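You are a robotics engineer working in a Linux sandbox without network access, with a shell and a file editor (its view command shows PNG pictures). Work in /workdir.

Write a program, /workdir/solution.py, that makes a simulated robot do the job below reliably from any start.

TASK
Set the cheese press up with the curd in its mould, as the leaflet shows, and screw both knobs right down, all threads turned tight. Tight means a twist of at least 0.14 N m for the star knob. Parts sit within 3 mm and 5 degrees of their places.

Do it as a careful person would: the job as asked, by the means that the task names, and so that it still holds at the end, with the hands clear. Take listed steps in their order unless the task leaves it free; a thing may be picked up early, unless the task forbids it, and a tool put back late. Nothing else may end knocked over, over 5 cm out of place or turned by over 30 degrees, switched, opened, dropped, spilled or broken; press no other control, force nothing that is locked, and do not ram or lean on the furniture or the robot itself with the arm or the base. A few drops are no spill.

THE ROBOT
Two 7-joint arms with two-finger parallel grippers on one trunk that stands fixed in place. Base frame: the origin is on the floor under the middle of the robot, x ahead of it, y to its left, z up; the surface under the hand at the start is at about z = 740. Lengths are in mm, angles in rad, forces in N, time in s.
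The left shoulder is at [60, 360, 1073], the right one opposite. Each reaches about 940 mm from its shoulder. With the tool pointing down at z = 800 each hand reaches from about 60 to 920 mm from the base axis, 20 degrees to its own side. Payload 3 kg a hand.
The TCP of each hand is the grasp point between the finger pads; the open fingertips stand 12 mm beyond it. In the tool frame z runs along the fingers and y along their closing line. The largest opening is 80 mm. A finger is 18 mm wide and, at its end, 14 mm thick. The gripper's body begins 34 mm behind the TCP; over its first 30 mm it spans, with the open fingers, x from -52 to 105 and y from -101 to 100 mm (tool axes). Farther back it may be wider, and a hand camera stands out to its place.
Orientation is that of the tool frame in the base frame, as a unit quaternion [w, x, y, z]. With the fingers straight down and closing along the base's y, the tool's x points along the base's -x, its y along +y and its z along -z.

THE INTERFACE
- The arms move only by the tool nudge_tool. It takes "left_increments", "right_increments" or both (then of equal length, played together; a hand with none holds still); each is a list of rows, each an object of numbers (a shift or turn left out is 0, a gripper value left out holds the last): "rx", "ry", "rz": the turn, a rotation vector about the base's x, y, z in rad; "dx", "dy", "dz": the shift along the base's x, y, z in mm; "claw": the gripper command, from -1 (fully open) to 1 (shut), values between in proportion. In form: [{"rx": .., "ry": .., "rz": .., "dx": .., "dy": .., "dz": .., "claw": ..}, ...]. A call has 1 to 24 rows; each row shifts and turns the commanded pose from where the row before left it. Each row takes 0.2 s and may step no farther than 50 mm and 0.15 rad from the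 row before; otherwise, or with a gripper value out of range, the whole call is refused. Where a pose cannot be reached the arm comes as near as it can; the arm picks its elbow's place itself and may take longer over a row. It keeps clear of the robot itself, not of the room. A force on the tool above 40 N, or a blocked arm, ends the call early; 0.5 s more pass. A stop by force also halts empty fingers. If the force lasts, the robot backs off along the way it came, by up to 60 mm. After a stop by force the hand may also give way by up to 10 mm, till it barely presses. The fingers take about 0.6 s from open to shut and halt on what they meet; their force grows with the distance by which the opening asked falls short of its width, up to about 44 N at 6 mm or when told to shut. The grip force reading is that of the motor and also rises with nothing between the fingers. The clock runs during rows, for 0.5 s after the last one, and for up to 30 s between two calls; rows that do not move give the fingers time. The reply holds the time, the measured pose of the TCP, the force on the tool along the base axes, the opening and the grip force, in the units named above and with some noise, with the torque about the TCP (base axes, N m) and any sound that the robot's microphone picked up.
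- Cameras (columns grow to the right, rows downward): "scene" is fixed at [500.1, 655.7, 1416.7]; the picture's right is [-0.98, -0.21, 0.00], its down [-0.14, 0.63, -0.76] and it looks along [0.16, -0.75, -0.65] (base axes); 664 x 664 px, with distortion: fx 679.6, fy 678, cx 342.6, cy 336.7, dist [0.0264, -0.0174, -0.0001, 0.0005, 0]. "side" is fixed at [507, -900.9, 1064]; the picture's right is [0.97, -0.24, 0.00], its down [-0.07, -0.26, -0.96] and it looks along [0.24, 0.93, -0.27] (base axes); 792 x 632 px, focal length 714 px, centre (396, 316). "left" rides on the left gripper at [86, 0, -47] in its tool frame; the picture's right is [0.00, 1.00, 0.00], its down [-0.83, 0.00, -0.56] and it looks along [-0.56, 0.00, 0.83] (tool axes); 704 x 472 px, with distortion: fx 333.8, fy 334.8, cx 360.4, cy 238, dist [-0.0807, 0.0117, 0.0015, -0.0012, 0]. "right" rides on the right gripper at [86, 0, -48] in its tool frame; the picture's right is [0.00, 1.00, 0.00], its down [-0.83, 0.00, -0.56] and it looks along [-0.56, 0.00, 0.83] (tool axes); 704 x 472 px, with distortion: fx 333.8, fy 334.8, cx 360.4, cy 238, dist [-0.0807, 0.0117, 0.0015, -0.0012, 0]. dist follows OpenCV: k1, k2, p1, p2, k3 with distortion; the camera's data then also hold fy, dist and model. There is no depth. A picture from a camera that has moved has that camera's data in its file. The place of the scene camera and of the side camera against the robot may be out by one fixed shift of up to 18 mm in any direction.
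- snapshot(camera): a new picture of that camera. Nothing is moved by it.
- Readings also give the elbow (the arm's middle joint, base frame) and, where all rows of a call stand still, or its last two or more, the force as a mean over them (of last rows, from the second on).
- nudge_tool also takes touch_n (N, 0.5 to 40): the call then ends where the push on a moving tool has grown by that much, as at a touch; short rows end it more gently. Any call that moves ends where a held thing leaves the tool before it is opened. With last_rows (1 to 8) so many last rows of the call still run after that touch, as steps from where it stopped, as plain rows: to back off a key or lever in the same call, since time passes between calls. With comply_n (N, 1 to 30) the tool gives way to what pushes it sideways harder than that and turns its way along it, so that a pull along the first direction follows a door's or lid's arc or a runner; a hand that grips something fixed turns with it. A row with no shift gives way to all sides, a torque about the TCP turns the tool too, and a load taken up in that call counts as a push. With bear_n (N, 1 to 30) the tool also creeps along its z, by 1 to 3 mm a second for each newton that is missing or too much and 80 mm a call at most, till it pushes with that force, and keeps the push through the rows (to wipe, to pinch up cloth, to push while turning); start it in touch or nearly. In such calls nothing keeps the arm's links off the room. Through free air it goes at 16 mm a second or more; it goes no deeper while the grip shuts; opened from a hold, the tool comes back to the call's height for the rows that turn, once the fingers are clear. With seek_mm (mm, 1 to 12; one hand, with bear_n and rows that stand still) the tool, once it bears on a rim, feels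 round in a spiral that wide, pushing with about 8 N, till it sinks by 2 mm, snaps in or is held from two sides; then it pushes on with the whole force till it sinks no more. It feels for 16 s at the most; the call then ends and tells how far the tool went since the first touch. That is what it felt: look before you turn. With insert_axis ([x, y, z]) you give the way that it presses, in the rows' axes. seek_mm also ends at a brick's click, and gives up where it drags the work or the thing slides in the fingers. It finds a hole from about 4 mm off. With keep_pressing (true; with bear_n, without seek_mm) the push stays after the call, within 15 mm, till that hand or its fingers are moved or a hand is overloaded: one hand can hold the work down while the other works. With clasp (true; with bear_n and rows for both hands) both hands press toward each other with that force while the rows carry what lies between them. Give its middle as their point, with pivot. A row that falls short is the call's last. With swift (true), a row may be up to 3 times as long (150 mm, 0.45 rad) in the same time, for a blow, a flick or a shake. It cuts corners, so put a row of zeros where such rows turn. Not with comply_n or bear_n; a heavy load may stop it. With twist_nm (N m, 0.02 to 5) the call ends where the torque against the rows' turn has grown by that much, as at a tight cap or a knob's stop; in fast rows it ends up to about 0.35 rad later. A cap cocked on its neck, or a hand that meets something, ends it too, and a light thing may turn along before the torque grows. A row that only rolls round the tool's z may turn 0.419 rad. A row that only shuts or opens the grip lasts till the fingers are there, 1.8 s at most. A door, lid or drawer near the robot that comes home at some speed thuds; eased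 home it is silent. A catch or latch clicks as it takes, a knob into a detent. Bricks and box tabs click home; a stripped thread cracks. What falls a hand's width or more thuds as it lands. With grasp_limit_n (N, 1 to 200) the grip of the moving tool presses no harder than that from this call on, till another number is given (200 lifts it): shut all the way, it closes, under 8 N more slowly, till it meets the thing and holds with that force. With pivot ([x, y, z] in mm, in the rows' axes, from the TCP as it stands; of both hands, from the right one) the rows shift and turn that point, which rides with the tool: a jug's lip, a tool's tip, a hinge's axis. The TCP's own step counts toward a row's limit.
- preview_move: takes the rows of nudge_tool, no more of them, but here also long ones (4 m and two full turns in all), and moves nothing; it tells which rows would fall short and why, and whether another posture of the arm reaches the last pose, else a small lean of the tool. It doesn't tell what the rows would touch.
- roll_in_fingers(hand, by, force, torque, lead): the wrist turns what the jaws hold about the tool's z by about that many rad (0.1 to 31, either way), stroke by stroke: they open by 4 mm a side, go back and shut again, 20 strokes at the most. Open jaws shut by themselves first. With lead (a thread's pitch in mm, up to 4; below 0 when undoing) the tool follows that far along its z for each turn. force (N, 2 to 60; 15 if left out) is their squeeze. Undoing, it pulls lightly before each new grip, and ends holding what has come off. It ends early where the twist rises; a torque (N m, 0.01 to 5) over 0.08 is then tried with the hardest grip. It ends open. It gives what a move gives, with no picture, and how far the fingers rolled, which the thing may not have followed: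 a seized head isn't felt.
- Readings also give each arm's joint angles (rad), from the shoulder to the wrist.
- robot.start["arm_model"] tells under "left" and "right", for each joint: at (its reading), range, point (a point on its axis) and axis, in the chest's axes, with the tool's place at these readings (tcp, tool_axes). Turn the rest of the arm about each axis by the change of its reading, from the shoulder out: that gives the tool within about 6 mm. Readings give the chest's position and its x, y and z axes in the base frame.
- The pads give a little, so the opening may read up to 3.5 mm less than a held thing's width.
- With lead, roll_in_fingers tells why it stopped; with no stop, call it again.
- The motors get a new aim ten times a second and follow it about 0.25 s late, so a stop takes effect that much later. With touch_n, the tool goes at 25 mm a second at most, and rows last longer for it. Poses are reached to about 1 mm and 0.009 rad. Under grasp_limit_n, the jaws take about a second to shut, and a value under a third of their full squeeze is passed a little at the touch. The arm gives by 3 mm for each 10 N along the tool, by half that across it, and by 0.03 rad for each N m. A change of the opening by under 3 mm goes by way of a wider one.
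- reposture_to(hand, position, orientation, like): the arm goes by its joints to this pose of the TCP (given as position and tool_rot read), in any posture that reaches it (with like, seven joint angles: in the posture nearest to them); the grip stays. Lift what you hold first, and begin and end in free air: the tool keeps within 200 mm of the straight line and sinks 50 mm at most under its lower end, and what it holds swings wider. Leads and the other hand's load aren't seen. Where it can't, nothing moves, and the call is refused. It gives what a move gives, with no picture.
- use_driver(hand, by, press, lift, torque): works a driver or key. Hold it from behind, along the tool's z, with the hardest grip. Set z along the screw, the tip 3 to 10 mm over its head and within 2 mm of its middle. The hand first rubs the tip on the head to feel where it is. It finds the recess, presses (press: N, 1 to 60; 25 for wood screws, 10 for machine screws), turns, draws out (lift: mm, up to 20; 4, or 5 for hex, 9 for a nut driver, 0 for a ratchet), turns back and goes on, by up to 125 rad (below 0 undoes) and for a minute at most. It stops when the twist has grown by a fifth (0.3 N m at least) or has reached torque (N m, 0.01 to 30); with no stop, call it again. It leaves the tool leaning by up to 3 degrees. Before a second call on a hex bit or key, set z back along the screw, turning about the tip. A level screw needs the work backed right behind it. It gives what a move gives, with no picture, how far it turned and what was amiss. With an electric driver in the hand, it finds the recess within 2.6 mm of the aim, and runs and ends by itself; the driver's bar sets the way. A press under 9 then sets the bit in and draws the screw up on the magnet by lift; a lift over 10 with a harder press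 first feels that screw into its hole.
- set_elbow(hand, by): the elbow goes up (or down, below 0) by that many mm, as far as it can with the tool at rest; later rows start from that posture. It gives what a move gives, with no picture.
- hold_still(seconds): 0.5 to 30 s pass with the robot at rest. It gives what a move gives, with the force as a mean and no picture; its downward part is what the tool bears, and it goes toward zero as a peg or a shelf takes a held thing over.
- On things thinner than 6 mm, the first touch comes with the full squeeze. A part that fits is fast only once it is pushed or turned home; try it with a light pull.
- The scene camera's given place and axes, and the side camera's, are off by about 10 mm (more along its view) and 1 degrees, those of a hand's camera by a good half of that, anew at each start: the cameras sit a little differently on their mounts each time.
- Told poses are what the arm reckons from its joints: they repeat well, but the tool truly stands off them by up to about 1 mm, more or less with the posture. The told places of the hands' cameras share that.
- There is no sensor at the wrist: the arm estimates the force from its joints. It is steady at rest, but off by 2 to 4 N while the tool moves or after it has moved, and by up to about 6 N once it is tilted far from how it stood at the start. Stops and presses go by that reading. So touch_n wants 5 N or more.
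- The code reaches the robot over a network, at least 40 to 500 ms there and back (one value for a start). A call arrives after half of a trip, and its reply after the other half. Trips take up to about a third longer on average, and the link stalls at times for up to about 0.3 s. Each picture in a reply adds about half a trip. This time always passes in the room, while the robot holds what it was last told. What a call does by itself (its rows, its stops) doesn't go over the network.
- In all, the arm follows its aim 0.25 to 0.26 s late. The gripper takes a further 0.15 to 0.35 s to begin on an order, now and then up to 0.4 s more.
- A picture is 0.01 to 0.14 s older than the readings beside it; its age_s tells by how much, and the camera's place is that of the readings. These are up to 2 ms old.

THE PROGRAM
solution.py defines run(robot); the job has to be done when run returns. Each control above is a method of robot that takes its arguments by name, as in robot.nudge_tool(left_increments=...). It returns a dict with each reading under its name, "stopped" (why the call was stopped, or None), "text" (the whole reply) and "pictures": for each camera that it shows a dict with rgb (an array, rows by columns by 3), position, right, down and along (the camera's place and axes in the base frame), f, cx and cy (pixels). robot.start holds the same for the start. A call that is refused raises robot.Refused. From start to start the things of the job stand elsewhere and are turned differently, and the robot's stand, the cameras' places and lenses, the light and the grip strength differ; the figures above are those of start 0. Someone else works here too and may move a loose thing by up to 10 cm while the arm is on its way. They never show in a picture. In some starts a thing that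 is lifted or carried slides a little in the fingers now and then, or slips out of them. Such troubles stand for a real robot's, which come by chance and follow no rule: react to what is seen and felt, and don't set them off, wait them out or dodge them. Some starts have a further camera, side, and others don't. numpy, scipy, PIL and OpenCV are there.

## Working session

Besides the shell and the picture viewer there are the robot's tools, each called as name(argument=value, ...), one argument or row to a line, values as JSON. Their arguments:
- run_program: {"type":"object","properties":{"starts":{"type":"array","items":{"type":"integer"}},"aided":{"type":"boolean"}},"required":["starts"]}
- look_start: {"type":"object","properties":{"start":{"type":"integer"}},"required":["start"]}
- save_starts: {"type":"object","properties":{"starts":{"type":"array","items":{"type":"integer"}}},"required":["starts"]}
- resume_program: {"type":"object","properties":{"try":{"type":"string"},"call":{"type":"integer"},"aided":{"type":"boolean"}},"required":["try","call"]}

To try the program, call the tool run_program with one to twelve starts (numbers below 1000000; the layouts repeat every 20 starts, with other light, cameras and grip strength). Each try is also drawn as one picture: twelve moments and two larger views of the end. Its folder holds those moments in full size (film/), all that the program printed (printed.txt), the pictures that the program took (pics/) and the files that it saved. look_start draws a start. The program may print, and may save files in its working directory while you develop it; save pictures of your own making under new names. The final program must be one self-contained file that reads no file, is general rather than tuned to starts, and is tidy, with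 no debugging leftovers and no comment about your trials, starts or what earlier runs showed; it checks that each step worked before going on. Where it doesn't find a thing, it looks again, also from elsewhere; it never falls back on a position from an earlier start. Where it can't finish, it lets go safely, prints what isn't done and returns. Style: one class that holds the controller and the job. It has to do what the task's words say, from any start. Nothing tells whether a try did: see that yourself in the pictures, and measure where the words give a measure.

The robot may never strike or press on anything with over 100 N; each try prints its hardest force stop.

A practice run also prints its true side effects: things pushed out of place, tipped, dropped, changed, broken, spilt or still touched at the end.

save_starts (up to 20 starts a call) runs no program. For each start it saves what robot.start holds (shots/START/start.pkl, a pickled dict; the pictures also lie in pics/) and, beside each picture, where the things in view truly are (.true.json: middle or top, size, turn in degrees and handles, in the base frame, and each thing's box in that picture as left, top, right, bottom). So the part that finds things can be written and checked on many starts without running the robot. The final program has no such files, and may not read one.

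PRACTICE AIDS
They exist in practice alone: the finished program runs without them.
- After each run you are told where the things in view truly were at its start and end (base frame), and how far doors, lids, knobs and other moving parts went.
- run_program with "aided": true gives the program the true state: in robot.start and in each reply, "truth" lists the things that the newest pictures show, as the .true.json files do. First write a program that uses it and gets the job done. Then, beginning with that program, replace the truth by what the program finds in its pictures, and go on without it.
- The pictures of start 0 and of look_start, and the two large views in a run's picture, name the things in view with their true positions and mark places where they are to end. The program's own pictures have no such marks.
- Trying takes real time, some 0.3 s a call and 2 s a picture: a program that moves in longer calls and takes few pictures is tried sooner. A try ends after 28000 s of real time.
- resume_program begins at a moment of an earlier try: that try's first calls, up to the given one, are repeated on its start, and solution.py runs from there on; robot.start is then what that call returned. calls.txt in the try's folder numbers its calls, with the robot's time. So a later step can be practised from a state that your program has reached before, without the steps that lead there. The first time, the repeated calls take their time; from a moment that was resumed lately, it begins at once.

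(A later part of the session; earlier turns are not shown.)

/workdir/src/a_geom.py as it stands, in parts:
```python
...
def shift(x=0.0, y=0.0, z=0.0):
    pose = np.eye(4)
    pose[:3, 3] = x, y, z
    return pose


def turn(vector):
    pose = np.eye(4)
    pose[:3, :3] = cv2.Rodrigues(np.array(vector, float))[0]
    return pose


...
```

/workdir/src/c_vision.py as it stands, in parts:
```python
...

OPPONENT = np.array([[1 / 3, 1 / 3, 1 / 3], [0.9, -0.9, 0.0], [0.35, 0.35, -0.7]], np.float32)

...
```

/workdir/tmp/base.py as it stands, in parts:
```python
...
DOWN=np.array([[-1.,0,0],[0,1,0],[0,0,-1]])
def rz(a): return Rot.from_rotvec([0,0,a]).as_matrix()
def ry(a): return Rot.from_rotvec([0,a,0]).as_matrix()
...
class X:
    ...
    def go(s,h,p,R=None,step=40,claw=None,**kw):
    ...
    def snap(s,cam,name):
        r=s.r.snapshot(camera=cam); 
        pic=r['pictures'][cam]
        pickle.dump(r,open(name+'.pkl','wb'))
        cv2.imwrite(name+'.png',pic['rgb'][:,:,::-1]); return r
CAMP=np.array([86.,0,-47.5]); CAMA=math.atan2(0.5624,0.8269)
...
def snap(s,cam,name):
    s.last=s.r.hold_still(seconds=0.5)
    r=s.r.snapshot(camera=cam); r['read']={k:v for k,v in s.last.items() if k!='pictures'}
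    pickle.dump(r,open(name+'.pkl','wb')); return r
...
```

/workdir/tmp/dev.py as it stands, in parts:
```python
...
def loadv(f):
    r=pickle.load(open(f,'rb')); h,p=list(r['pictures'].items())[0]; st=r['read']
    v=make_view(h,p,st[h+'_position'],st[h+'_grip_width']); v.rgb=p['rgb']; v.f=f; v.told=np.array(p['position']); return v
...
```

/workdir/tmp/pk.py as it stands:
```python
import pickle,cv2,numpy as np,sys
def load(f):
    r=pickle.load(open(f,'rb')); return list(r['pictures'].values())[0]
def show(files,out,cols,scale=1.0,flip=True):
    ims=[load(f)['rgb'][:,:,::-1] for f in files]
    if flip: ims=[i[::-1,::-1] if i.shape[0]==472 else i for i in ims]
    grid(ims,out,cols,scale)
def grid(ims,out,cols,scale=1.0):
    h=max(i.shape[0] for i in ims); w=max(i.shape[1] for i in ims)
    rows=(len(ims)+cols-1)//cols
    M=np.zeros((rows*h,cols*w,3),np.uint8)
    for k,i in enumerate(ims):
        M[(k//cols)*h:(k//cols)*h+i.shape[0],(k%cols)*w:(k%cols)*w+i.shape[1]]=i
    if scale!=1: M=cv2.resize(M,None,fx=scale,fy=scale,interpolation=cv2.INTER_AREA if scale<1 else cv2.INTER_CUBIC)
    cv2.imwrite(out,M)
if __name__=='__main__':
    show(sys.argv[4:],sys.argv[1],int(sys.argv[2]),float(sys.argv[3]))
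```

```bash
cd /workdir && cut -c1-330 runs/006_start0/printed.txt | grep -v "^left\|^chest\|^right" | head -48
```

```text
 [100.   0.   0.] [ 0.2  0.2 -0.2] [0. 4. 0.]
 [0. 0. 0.] [ 0.   0.4 -0.4] [0. 0. 0.]
 [  0.   0. -20.] [0.1 0.3 0.3] [0. 0. 0.]
 [ 0.  0. -5.] [ 0.   0.3 -0.3] [0. 2. 0.]
 [ 0.  0. -5.] [ 0.4  0.2 -0.1] [0. 0. 0.]
 [ 0.  0. -5.] [ 0.4  0.2 -0.1] [0. 0. 0.]
 [ 0.  0. -2.] [ 0.3  0.3 -0.3] [0. 0. 0.]
 [ 1.  0. -2.] [ 0.   0.5 -0.1] [0. 0. 0.]
 [ 0.  1. -2.] [ 0.   0.7 -0.3] [0. 0. 0.]
 [ 0.  0. -2.] [ 0.3  0.5 -0.6] [0. 0. 0.]
 [ 0. -1. -2.] [0.5 0.4 0.4] [0. 0. 0.]
 [ 0.  0. -2.] [0.3 0.4 0.5] [0. 0. 0.]
 [ 0.  0. 20.] [ 0.1  0.3 -0.5] [0. 0. 0.]
 [  0.   0. -20.] [0.5 0.4 0.3] [0. 0. 0.]
 [  0.   0. -20.] [ 0.3  0.5 -0.3] [0. 0. 0.]
far [250.   0.   0.] [-71.4   0.   -0.6] [0. 0. 0.]
time: 20.4
back [-250.    0.    0.] [-70.6   0.1   0.2] [0. 0. 0.]
at t 32.7 p [564.9, -230.6, 762.4] F [-0.6, -2.2, -1.2] T [0.26, -0.07, -0.08] w 40.0 g 0.1 q7 0.33 | None | []
shut t 34.2 p [565.0, -230.7, 762.3] F [-0.2, -2.0, -0.5] T [0.25, -0.05, -0.12] w 15.5 g 43.2 q7 0.33 | None | []
lifted t 36.5 p [563.9, -230.8, 1030.7] F [1.1, -1.3, -0.6] T [0.22, 0.12, -0.17] w 15.5 g 44.7 q7 0.248 | None | []
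pre t 40.5 p [603.2, -99.7, 973.9] F [-0.6, 0.6, -2.3] T [0.07, 0.11, -0.02] w 15.2 g 43.9 q7 0.496 | None | []
down t 41.9 p [603.1, -98.5, 961.1] F [-1.1, 0.2, -1.5] T [-0.02, 0.06, 0.02] w 15.2 g 44.6 q7 0.503 | None | []
open t 43.5 p [603.1, -98.5, 961.2] F [-0.9, 0.4, -1.7] T [-0.06, 0.11, 0.06] w 40.2 g 0.0 q7 0.503 | None | ['heard: thud']
time: 44.8
at t 52.4 p [570.7, -176.5, 753.7] F [-0.9, -1.8, 2.1] T [0.23, -0.17, -0.07] w 60.2 g 0.0 q7 0.475 | None | []
shut t 54.4 p [570.4, -176.1, 753.6] F [-1.7, 0.1, 0.4] T [0.11, -0.13, -0.09] w 33.2 g 44.0 q7 0.485 | None | []
lifted t 56.6 p [569.7, -176.3, 1030.2] F [0.2, 0.4, -3.6] T [-0.05, -0.04, -0.05] w 33.2 g 43.9 q7 0.36 | None | []
pre t 60.2 p [602.8, -98.5, 963.5] F [-1.7, -0.4, -1.9] T [0.19, -0.08, 0.08] w 33.2 g 43.8 q7 0.504 | None | []
STOP stopped in row 6 (right hand): the force on the tool changed by as much as was asked; the commanded pose now lies on the row's line, as far along as the tool got
down t 64.1 p [602.7, -98.6, 950.5] F [-3.2, -0.2, -2.0] T [0.05, -0.19, 0.16] w 33.2 g 44.1 q7 0.508 | stopped in row 6 (right hand): the force on the tool changed by as much as was asked; the commanded pose now lies on the row's line, as far along as the tool got | ["stopped in row 6 (right hand): the force on the tool changed
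roll t 96.4 p [601.9, -98.8, 949.5] F [-1.5, -0.9, -2.0] T [0.16, -0.21, -0.06] w 51.5 g 0.0 q7 0.503 | None | ['fingers rolled: 6.283', 'strokes: 3']
{'stopped': None, 'time': 96.4, 'fingers rolled': 6.283, 'strokes': 3, 'pictures': {}}
roll t 130.2 p [601.8, -98.7, 947.9] F [-1.0, -1.2, -2.5] T [0.21, -0.03, -0.04] w 51.5 g 0.0 q7 0.51 | None | ['fingers rolled: 6.283', 'strokes: 3']
{'stopped': None, 'time': 130.2, 'fingers rolled': 6.283, 'strokes': 3, 'pictures': {}}
roll t 164.1 p [602.1, -98.9, 946.9] F [0.5, -1.3, -2.4] T [0.16, -0.11, 0.16] w 51.5 g 0.0 q7 0.531 | None | ['fingers rolled: 6.283', 'strokes: 3']
{'stopped': None, 'time': 164.1, 'fingers rolled': 6.283, 'strokes': 3, 'pictures': {}}
STOP stopped in row 7 (right hand): the arm was blocked (hand on something outside); the commanded pose is now the measured one
STOP stopped in row 6 (right hand): the arm was blocked (hand on something outside); the commanded pose is now the measured one
push t 176.7 p [700.2, -16.3, 790.6] F [-2.4, -1.4, -1.2] T [0.14, -0.27, -0.13] w 0.0 g 33.8 q7 0.559 | stopped in row 6 (right hand): the arm was blocked (hand on something outside); the commanded pose is now the measured one | ['the right wrist leant on something, up to 44 N', 'hardest press of base, trunk or arm so far: 44 N
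STOP stopped in row 1 (right hand): the arm was blocked (hand on something outside); the commanded pose is now the measured one
```

```bash
cd /workdir
cat > tmp/e3.py <<'EOF'
def run(robot):
    x=X(robot)
    def view(h,c,yaw,tilt,name):
        R=rz(yaw)@ry(tilt)@DOWN; p=np.array(c,float)-R@CAMP
        r=x.go(h,p,R); e=np.linalg.norm(p-r[h+'_position'])
        if e>3: print(name,'short',e)
        x.snap(h,name)
    x.go('right',[520,-450,1040])
    for h,s in (('left',1),('right',-1)):
        view(h,(590,10*s,1090),0.35*s,0.3,h+'0')
        view(h,(600,230*s,1090),-0.6*s,0.3,h+'1')
        view(h,(730,300*s,1040),0,0.12,h+'2')
        view(h,(600,460*s,1090),0,0.3,h+'3')
        if s==1: x.go(h,[520,470*s,1040],DOWN)
EOF
cat tmp/base.py tmp/e3.py > solution.py; python3 - <<'EOF'
import json,glob,collections
C=collections.Counter()
for s in range(20):
    N=set()
    for f in glob.glob(f'/workdir/shots/{s}/pics/*.true.json'):
        for t in json.load(open(f))['things']: N.add(t['name'])
    C.update(N)
print(C)
EOF
```

```text
Counter({'star knob': 20, 'cheese press base': 20, 'fresh curd': 20, 'brass collar': 20, 'cheese follower': 20, 'press spring': 20, 'cheese mould': 20, 'whey tray': 20, 'pusher block': 20, 'red cross bar': 20, 'oak pressure bar': 20, 'cheese mould board': 19, 'press spring board': 18, 'orange t-shirt': 1})
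```

run_program(
  starts=[24,25,26,27,28,29,30,31],
)

```text
start 24: the program ran to its end; ended at 30 s after 26 calls; force stops 0; side effects: none; picture: runs/007_start24/film.png
truly, at the start (base frame, mm): cheese press base middle [651.0, -69.0, 843.0], turned -10.0 degrees; whey tray middle [900.0, 318.0, 754.0], turned 148.0 degrees; cheese mould middle [837.0, 171.0, 780.0], turned 157.0 degrees; fresh curd middle [678.0, 349.0, 772.0], turned -94.0 degrees; cheese follower middle [639.0, 72.0, 754.0], turned -138.0 degrees; pusher block middle [877.0, -44.0, 757.0], turned -46.0 degrees; oak pressure bar middle [738.0, -496.0, 754.0], turned -102.0 degrees; red cross bar middle [566.0, -393.0, 746.0], turned -77.0 degrees; press spring middle [844.0, -402.0, 763.0], turned -107.0 degrees; brass collar middle [846.0, -251.0, 752.0], turned -76.0 degrees; press spring middle [668.0, -226.0, 763.0], turned -116.0 degrees; brass collar middle [592.0, -193.0, 744.0], turned -180.0 degrees; star knob middle [570.0, -255.0, 749.0], turned -176.0 degrees; star knob middle [781.0, -349.0, 757.0], turned 122.0 degrees; cheese mould board middle [747.0, 262.0, 744.0], turned -94.0 degrees; orange t-shirt middle [670.0, 511.0, 751.0], its own corners (two of the hem, then the upper outer ends) [[790.0, 535.0, 753.0], [788.0, 470.0, 749.0], [702.0, 441.0, 749.0], [703.0, 584.0, 751.0]], the middle of its top edge [795.0, 514.0, 748.0], 27% lying open
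truly, at the end (base frame, mm): cheese press base middle [651.0, -69.0, 843.0], turned -10.0 degrees; whey tray middle [900.0, 318.0, 754.0], turned 148.0 degrees; cheese mould middle [837.0, 171.0, 780.0], turned 157.0 degrees; fresh curd middle [678.0, 349.0, 772.0], turned -94.0 degrees; cheese follower middle [639.0, 72.0, 754.0], turned -138.0 degrees; pusher block middle [877.0, -44.0, 757.0], turned -46.0 degrees; oak pressure bar middle [738.0, -496.0, 754.0], turned -102.0 degrees; red cross bar middle [566.0, -393.0, 746.0], turned -77.0 degrees; press spring middle [844.0, -402.0, 763.0], turned -107.0 degrees; brass collar middle [846.0, -251.0, 752.0], turned -76.0 degrees; press spring middle [668.0, -226.0, 763.0], turned -116.0 degrees; brass collar middle [592.0, -193.0, 744.0], turned -180.0 degrees; star knob middle [570.0, -255.0, 749.0], turned -176.0 degrees; star knob middle [781.0, -349.0, 757.0], turned 122.0 degrees; press spring board middle [750.0, -315.0, 750.0], turned -90.0 degrees; orange t-shirt middle [670.0, 511.0, 751.0], its own corners (two of the hem, then the upper outer ends) [[790.0, 535.0, 753.0], [788.0, 470.0, 749.0], [702.0, 441.0, 749.0], [703.0, 584.0, 751.0]], the middle of its top edge [795.0, 514.0, 748.0], 27% lying open

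start 25: the program ran to its end; ended at 35 s after 26 calls; force stops 0; side effects: none; picture: runs/007_start25/film.png
truly, at the start (base frame, mm): cheese press base middle [695.0, -115.0, 843.0], turned 36.0 degrees; whey tray middle [812.0, 215.0, 757.0], turned 0.0 degrees; cheese mould middle [843.0, 92.0, 780.0], turned 26.0 degrees; fresh curd middle [660.0, 234.0, 772.0], turned -85.0 degrees; cheese follower middle [694.0, 87.0, 762.0], turned -82.0 degrees; pusher block middle [598.0, 151.0, 757.0], turned 159.0 degrees; oak pressure bar middle [851.0, -410.0, 757.0], turned -90.0 degrees; red cross bar middle [786.0, -411.0, 754.0], turned -90.0 degrees; press spring middle [678.0, -485.0, 763.0], turned -11.0 degrees; brass collar middle [746.0, -553.0, 744.0], turned 71.0 degrees; press spring middle [797.0, -561.0, 755.0], turned -87.0 degrees; brass collar middle [560.0, -515.0, 744.0], turned 157.0 degrees; star knob middle [734.0, -273.0, 749.0], turned -80.0 degrees; star knob middle [578.0, -406.0, 749.0], turned -83.0 degrees
truly, at the end (base frame, mm): cheese press base middle [695.0, -115.0, 843.0], turned 36.0 degrees; whey tray middle [812.0, 215.0, 757.0], turned 0.0 degrees; cheese mould middle [843.0, 92.0, 780.0], turned 26.0 degrees; fresh curd middle [660.0, 234.0, 772.0], turned -85.0 degrees; cheese follower middle [694.0, 87.0, 762.0], turned -82.0 degrees; pusher block middle [598.0, 151.0, 757.0], turned 159.0 degrees; oak pressure bar middle [851.0, -410.0, 757.0], turned -90.0 degrees; red cross bar middle [786.0, -411.0, 754.0], turned -90.0 degrees; press spring middle [678.0, -485.0, 763.0], turned -11.0 degrees; brass collar middle [746.0, -553.0, 744.0], turned 71.0 degrees; press spring middle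 [797.0, -561.0, 755.0], turned -87.0 degrees; brass collar middle [560.0, -515.0, 744.0], turned 157.0 degrees; star knob middle [734.0, -273.0, 749.0], turned -80.0 degrees; star knob middle [578.0, -406.0, 749.0], turned -83.0 degrees; press spring board middle [751.0, -411.0, 750.0], turned -90.0 degrees; orange t-shirt middle [670.0, 411.0, 751.0], its own corners (two of the hem, then the upper outer ends) [[790.0, 435.0, 753.0], [788.0, 369.0, 749.0], [702.0, 341.0, 749.0], [703.0, 484.0, 751.0]], the middle of its top edge [796.0, 414.0, 748.0], 27% lying open

start 26: the program ran to its end; ended at 32 s after 26 calls; force stops 0; side effects: none; picture: runs/007_start26/film.png
truly, at the start (base frame, mm): cheese press base middle [765.0, -90.0, 843.0], turned -90.0 degrees; whey tray middle [837.0, 251.0, 757.0], turned 6.0 degrees; cheese mould middle [866.0, 96.0, 778.0], turned -102.0 degrees; fresh curd middle [682.0, 297.0, 772.0], turned -94.0 degrees; cheese follower middle [623.0, -5.0, 754.0], turned -76.0 degrees; pusher block middle [878.0, -136.0, 757.0], turned -143.0 degrees; oak pressure bar middle [917.0, -402.0, 755.0], turned -24.0 degrees; red cross bar middle [747.0, -447.0, 754.0], turned -87.0 degrees; press spring middle [832.0, -497.0, 755.0], turned 178.0 degrees; brass collar middle [591.0, -266.0, 744.0], turned -1.0 degrees; press spring middle [593.0, -346.0, 755.0], turned -176.0 degrees; brass collar middle [648.0, -579.0, 744.0], turned 52.0 degrees; star knob middle [650.0, -266.0, 757.0], turned 84.0 degrees; star knob middle [622.0, -494.0, 749.0], turned 13.0 degrees; press spring board middle [760.0, -342.0, 750.0], turned -91.0 degrees; cheese mould board middle [752.0, 210.0, 744.0], turned -94.0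 degrees
truly, at the end (base frame, mm): cheese press base middle [765.0, -90.0, 843.0], turned -90.0 degrees; whey tray middle [837.0, 251.0, 757.0], turned 6.0 degrees; cheese mould middle [866.0, 96.0, 778.0], turned -102.0 degrees; fresh curd middle [682.0, 297.0, 772.0], turned -94.0 degrees; cheese follower middle [623.0, -5.0, 754.0], turned -76.0 degrees; pusher block middle [878.0, -136.0, 757.0], turned -143.0 degrees; oak pressure bar middle [917.0, -402.0, 755.0], turned -24.0 degrees; red cross bar middle [747.0, -447.0, 754.0], turned -87.0 degrees; press spring middle [832.0, -497.0, 755.0], turned 178.0 degrees; brass collar middle [591.0, -266.0, 744.0], turned -1.0 degrees; press spring middle [593.0, -346.0, 755.0], turned -176.0 degrees; brass collar middle [648.0, -579.0, 744.0], turned 52.0 degrees; star knob middle [650.0, -266.0, 757.0], turned 84.0 degrees; star knob middle [622.0, -494.0, 749.0], turned 13.0 degrees; press spring board middle [760.0, -342.0, 750.0], turned -91.0 degrees; orange t-shirt middle [670.0, 461.0, 751.0], its own corners (two of the hem, then the upper outer ends) [[790.0, 485.0, 753.0], [788.0, 420.0, 749.0], [702.0, 391.0, 749.0], [703.0, 534.0, 751.0]], the middle of its top edge [795.0, 464.0, 748.0], 27% lying open

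start 27: the program ran to its end; ended at 39 s after 26 calls; force stops 0; side effects: none; picture: runs/007_start27/film.png
truly, at the start (base frame, mm): cheese press base middle [795.0, 54.0, 843.0], turned -82.0 degrees; whey tray middle [827.0, 395.0, 757.0], turned -103.0 degrees; cheese mould middle [748.0, 233.0, 780.0], turned 106.0 degrees; fresh curd middle [675.0, 427.0, 772.0], turned -90.0 degrees; cheese follower middle [577.0, 403.0, 754.0], turned -61.0 degrees; pusher block middle [584.0, 163.0, 757.0], turned -19.0 degrees; oak pressure bar middle [792.0, -160.0, 757.0], turned 3.0 degrees; red cross bar middle [763.0, -310.0, 754.0], turned -90.0 degrees; press spring middle [603.0, 78.0, 755.0], turned -75.0 degrees; brass collar middle [826.0, -347.0, 744.0], turned 85.0 degrees; press spring middle [673.0, -378.0, 755.0], turned 19.0 degrees; brass collar middle [681.0, -261.0, 752.0], turned 89.0 degrees; star knob middle [574.0, -161.0, 749.0], turned -74.0 degrees; star knob middle [563.0, -363.0, 749.0], turned -173.0 degrees; press spring board middle [750.0, -215.0, 750.0], turned -90.0 degrees; cheese mould board middle [750.0, 345.0, 744.0], turned -90.0 degrees
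truly, at the end (base frame, mm): cheese press base middle [795.0, 54.0, 843.0], turned -82.0 degrees; whey tray middle [827.0, 395.0, 757.0], turned -103.0 degrees; cheese mould middle [748.0, 233.0, 780.0], turned 106.0 degrees; fresh curd middle [675.0, 427.0, 772.0], turned -90.0 degrees; cheese follower middle [577.0, 403.0, 754.0], turned -61.0 degrees; pusher block middle [584.0, 163.0, 757.0], turned -19.0 degrees; oak pressure bar middle [792.0, -160.0, 757.0], turned 3.0 degrees; red cross bar middle [763.0, -310.0, 754.0], turned -90.0 degrees; press spring middle [603.0, 78.0, 755.0], turned -75.0 degrees; brass collar middle [826.0, -347.0, 744.0], turned 85.0 degrees; press spring middle [673.0, -378.0, 755.0], turned 19.0 degrees; brass collar middle [681.0, -261.0, 752.0], turned 89.0 degrees; star knob middle [574.0, -161.0, 749.0], turned -74.0 degrees; star knob middle [563.0, -363.0, 749.0], turned -173.0 degrees; orange t-shirt middle [670.0, 611.0, 751.0], its own corners (two of the hem, then the upper outer ends) [[790.0, 635.0, 753.0], [788.0, 570.0, 749.0], [702.0, 541.0, 749.0], [703.0, 684.0, 751.0]], the middle of its top edge [795.0, 614.0, 748.0], 27% lying open; press spring board middle [750.0, -215.0, 750.0], turned -90.0 degrees

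start 28: the program ran to its end; ended at 33 s after 26 calls; force stops 0; side effects: none; picture: runs/007_start28/film.png
truly, at the start (base frame, mm): cheese press base middle [718.0, 5.0, 843.0], turned 92.0 degrees; whey tray middle [579.0, 237.0, 753.0], turned -110.0 degrees; cheese mould middle [720.0, 178.0, 780.0], turned -133.0 degrees; fresh curd middle [675.0, 377.0, 772.0], turned -90.0 degrees; cheese follower middle [817.0, 206.0, 762.0], turned -38.0 degrees; pusher block middle [603.0, 390.0, 757.0], turned 78.0 degrees; oak pressure bar middle [890.0, -316.0, 756.0], turned 129.0 degrees; red cross bar middle [773.0, -262.0, 754.0], turned -92.0 degrees; press spring middle [865.0, -92.0, 755.0], turned 111.0 degrees; brass collar middle [651.0, -252.0, 752.0], turned 29.0 degrees; press spring middle [552.0, -280.0, 755.0], turned 58.0 degrees; brass collar middle [694.0, -419.0, 744.0], turned 129.0 degrees; star knob middle [572.0, -204.0, 749.0], turned 116.0 degrees; star knob middle [626.0, -319.0, 757.0], turned 11.0 degrees; press spring board middle [750.0, -265.0, 750.0], turned -90.0 degrees; cheese mould board middle [750.0, 295.0, 744.0], turned -90.0 degrees
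truly, at the end (base frame, mm): cheese press base middle [718.0, 5.0, 843.0], turned 92.0 degrees; whey tray middle [579.0, 237.0, 753.0], turned -110.0 degrees; cheese mould middle [720.0, 178.0, 780.0], turned -133.0 degrees; fresh curd middle [675.0, 377.0, 772.0], turned -90.0 degrees; cheese follower middle [817.0, 206.0, 762.0], turned -38.0 degrees; pusher block middle [603.0, 390.0, 757.0], turned 78.0 degrees; oak pressure bar middle [890.0, -316.0, 756.0], turned 129.0 degrees; red cross bar middle [773.0, -262.0, 754.0], turned -92.0 degrees; press spring middle [865.0, -92.0, 755.0], turned 111.0 degrees; brass collar middle [651.0, -252.0, 752.0], turned 29.0 degrees; press spring middle [552.0, -280.0, 755.0], turned 58.0 degrees; brass collar middle [694.0, -419.0, 744.0], turned 129.0 degrees; star knob middle [572.0, -204.0, 749.0], turned 116.0 degrees; star knob middle [626.0, -319.0, 757.0], turned 11.0 degrees; orange t-shirt middle [670.0, 561.0, 751.0], its own corners (two of the hem, then the upper outer ends) [[790.0, 585.0, 753.0], [788.0, 520.0, 749.0], [702.0, 491.0, 749.0], [703.0, 634.0, 751.0]], the middle of its top edge [795.0, 564.0, 748.0], 27% lying open; press spring board middle [750.0, -265.0, 750.0], turned -90.0 degrees

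start 29: the program ran to its end; ended at 30 s after 26 calls; force stops 0; side effects: none; picture: runs/007_start29/film.png
truly, at the start (base frame, mm): cheese press base middle [696.0, -60.0, 843.0], turned -74.0 degrees; whey tray middle [888.0, 328.0, 755.0], turned -167.0 degrees; cheese mould middle [797.0, 188.0, 780.0], turned 121.0 degrees; fresh curd middle [675.0, 327.0, 772.0], turned -90.0 degrees; cheese follower middle [572.0, 134.0, 754.0], turned -84.0 degrees; pusher block middle [792.0, 103.0, 762.0], turned 115.0 degrees; oak pressure bar middle [831.0, -206.0, 757.0], turned 90.0 degrees; red cross bar middle [785.0, -315.0, 754.0], turned -90.0 degrees; press spring middle [882.0, -181.0, 755.0], turned 58.0 degrees; brass collar middle [819.0, -473.0, 744.0], turned -111.0 degrees; press spring middle [751.0, -324.0, 763.0], turned 77.0 degrees; brass collar middle [565.0, -293.0, 744.0], turned 24.0 degrees; star knob middle [634.0, -302.0, 757.0], turned -69.0 degrees; star knob middle [604.0, -375.0, 750.0], turned -120.0 degrees; cheese mould board middle [750.0, 245.0, 744.0], turned -90.0 degrees; press spring board middle [750.0, -315.0, 750.0], turned -90.0 degrees
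truly, at the end (base frame, mm): cheese press base middle [696.0, -60.0, 843.0], turned -74.0 degrees; whey tray middle [888.0, 328.0, 755.0], turned -167.0 degrees; cheese mould middle [797.0, 188.0, 780.0], turned 121.0 degrees; fresh curd middle [675.0, 327.0, 772.0], turned -90.0 degrees; cheese follower middle [572.0, 134.0, 754.0], turned -84.0 degrees; pusher block middle [792.0, 103.0, 762.0], turned 115.0 degrees; oak pressure bar middle [831.0, -206.0, 757.0], turned 90.0 degrees; red cross bar middle [785.0, -315.0, 754.0], turned -90.0 degrees; press spring middle [882.0, -181.0, 755.0], turned 58.0 degrees; brass collar middle [819.0, -473.0, 744.0], turned -111.0 degrees; press spring middle [751.0, -324.0, 763.0], turned 77.0 degrees; brass collar middle [565.0, -293.0, 744.0], turned 24.0 degrees; star knob middle [634.0, -302.0, 757.0], turned -69.0 degrees; star knob middle [604.0, -375.0, 750.0], turned -120.0 degrees; press spring board middle [750.0, -315.0, 750.0], turned -90.0 degrees; orange t-shirt middle [671.0, 511.0, 751.0], its own corners (two of the hem, then the upper outer ends) [[790.0, 535.0, 753.0], [788.0, 469.0, 749.0], [702.0, 441.0, 749.0], [703.0, 584.0, 751.0]], the middle of its top edge [796.0, 514.0, 748.0], 27% lying open

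start 30: the program ran to its end; ended at 33 s after 26 calls; force stops 0; side effects: none; picture: runs/007_start30/film.png
truly, at the start (base frame, mm): cheese press base middle [778.0, 22.0, 843.0], turned 89.0 degrees; whey tray middle [887.0, 378.0, 756.0], turned -159.0 degrees; cheese mould middle [855.0, 223.0, 780.0], turned -30.0 degrees; fresh curd middle [578.0, 306.0, 764.0], turned 149.0 degrees; cheese follower middle [588.0, 87.0, 754.0], turned -158.0 degrees; pusher block middle [584.0, 166.0, 757.0], turned 16.0 degrees; oak pressure bar middle [592.0, -207.0, 753.0], turned 98.0 degrees; red cross bar middle [675.0, -428.0, 746.0], turned -24.0 degrees; press spring middle [690.0, -172.0, 763.0], turned -9.0 degrees; brass collar middle [710.0, -249.0, 752.0], turned 30.0 degrees; press spring middle [778.0, -173.0, 763.0], turned 100.0 degrees; brass collar middle [612.0, -66.0, 744.0], turned 19.0 degrees; star knob middle [660.0, -225.0, 757.0], turned -90.0 degrees; star knob middle [793.0, -278.0, 757.0], turned 100.0 degrees; cheese mould board middle [752.0, 299.0, 744.0], turned -89.0 degrees; press spring board middle [750.0, -265.0, 750.0], turned -90.0 degrees
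truly, at the end (base frame, mm): cheese press base middle [778.0, 22.0, 843.0], turned 89.0 degrees; whey tray middle [887.0, 378.0, 756.0], turned -159.0 degrees; cheese mould middle [855.0, 223.0, 780.0], turned -30.0 degrees; fresh curd middle [578.0, 306.0, 764.0], turned 149.0 degrees; cheese follower middle [588.0, 87.0, 754.0], turned -158.0 degrees; pusher block middle [584.0, 166.0, 757.0], turned 16.0 degrees; oak pressure bar middle [592.0, -207.0, 753.0], turned 98.0 degrees; red cross bar middle [675.0, -428.0, 746.0], turned -24.0 degrees; press spring middle [690.0, -172.0, 763.0], turned -9.0 degrees; brass collar middle [710.0, -249.0, 752.0], turned 30.0 degrees; press spring middle [778.0, -173.0, 763.0], turned 100.0 degrees; brass collar middle [612.0, -66.0, 744.0], turned 19.0 degrees; star knob middle [660.0, -225.0, 757.0], turned -90.0 degrees; star knob middle [793.0, -278.0, 757.0], turned 100.0 degrees; orange t-shirt middle [670.0, 561.0, 751.0], its own corners (two of the hem, then the upper outer ends) [[790.0, 585.0, 753.0], [788.0, 520.0, 749.0], [702.0, 491.0, 749.0], [703.0, 634.0, 751.0]], the middle of its top edge [795.0, 564.0, 748.0], 27% lying open; press spring board middle [750.0, -265.0, 750.0], turned -90.0 degrees

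start 31: the program ran to its end; ended at 30 s after 26 calls; force stops 0; side effects: none; picture: runs/007_start31/film.png
truly, at the start (base frame, mm): cheese press base middle [785.0, -83.0, 843.0], turned 97.0 degrees; whey tray middle [906.0, 281.0, 754.0], turned 74.0 degrees; cheese mould middle [843.0, 117.0, 780.0], turned 24.0 degrees; fresh curd middle [675.0, 277.0, 772.0], turned -90.0 degrees; cheese follower middle [609.0, 156.0, 759.0], turned 144.0 degrees; pusher block middle [618.0, -178.0, 757.0], turned 144.0 degrees; oak pressure bar middle [670.0, -526.0, 749.0], turned -3.0 degrees; red cross bar middle [785.0, -365.0, 754.0], turned -90.0 degrees; press spring middle [859.0, -227.0, 755.0], turned -160.0 degrees; brass collar middle [819.0, -493.0, 744.0], turned 117.0 degrees; press spring middle [672.0, -232.0, 755.0], turned 114.0 degrees; brass collar middle [926.0, -346.0, 744.0], turned 85.0 degrees; star knob middle [566.0, -289.0, 749.0], turned -70.0 degrees; star knob middle [643.0, -374.0, 757.0], turned 145.0 degrees; cheese mould board middle [750.0, 195.0, 744.0], turned -90.0 degrees; press spring board middle [750.0, -365.0, 750.0], turned -90.0 degrees
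truly, at the end (base frame, mm): cheese press base middle [785.0, -83.0, 843.0], turned 97.0 degrees; whey tray middle [906.0, 281.0, 754.0], turned 74.0 degrees; cheese mould middle [843.0, 117.0, 780.0], turned 24.0 degrees; fresh curd middle [675.0, 277.0, 772.0], turned -90.0 degrees; cheese follower middle [609.0, 156.0, 759.0], turned 144.0 degrees; pusher block middle [618.0, -178.0, 757.0], turned 144.0 degrees; oak pressure bar middle [670.0, -526.0, 749.0], turned -3.0 degrees; red cross bar middle [785.0, -365.0, 754.0], turned -90.0 degrees; press spring middle [859.0, -227.0, 755.0], turned -160.0 degrees; brass collar middle [819.0, -493.0, 744.0], turned 117.0 degrees; press spring middle [672.0, -232.0, 755.0], turned 114.0 degrees; brass collar middle [926.0, -346.0, 744.0], turned 85.0 degrees; star knob middle [566.0, -289.0, 749.0], turned -70.0 degrees; star knob middle [643.0, -374.0, 757.0], turned 145.0 degrees; press spring board middle [750.0, -365.0, 750.0], turned -90.0 degrees; orange t-shirt middle [671.0, 461.0, 751.0], its own corners (two of the hem, then the upper outer ends) [[790.0, 485.0, 753.0], [788.0, 419.0, 749.0], [702.0, 391.0, 749.0], [703.0, 534.0, 751.0]], the middle of its top edge [796.0, 464.0, 748.0], 27% lying open
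```

```bash
cd /workdir
python3 - <<'EOF'
import re
p='/workdir/src/c_vision.py'; s=open(p).read()
s=s.replace('''OPPONENT = np.array(''','''CAMERA_MOUNT = shift(86, 0, -47.5) @ turn(-0.5973 * Y) @ turn(math.pi / 2 * Z)
OPPONENT = np.array(''',1)
open(p,'w').write(s)
EOF
cat > tmp/z.py <<'EOF'
from dev import *
print(CAMERA_MOUNT)
ims=[]
for s in (24,29):
    for n in ('left0','left2','right0','right1'):
        ims.append(loadv(f'runs/007_start{s}/{n}.pkl').rgb[::-1,::-1,::-1])
grid(ims,'tmp/m1.png',2,0.9)
EOF
python3 tmp/z.py
```

```text
[[  0.     -0.827  -0.562  86.   ]
 [  1.      0.      0.      0.   ]
 [  0.     -0.562   0.827 -47.5  ]
 [  0.      0.      0.      1.   ]]
```

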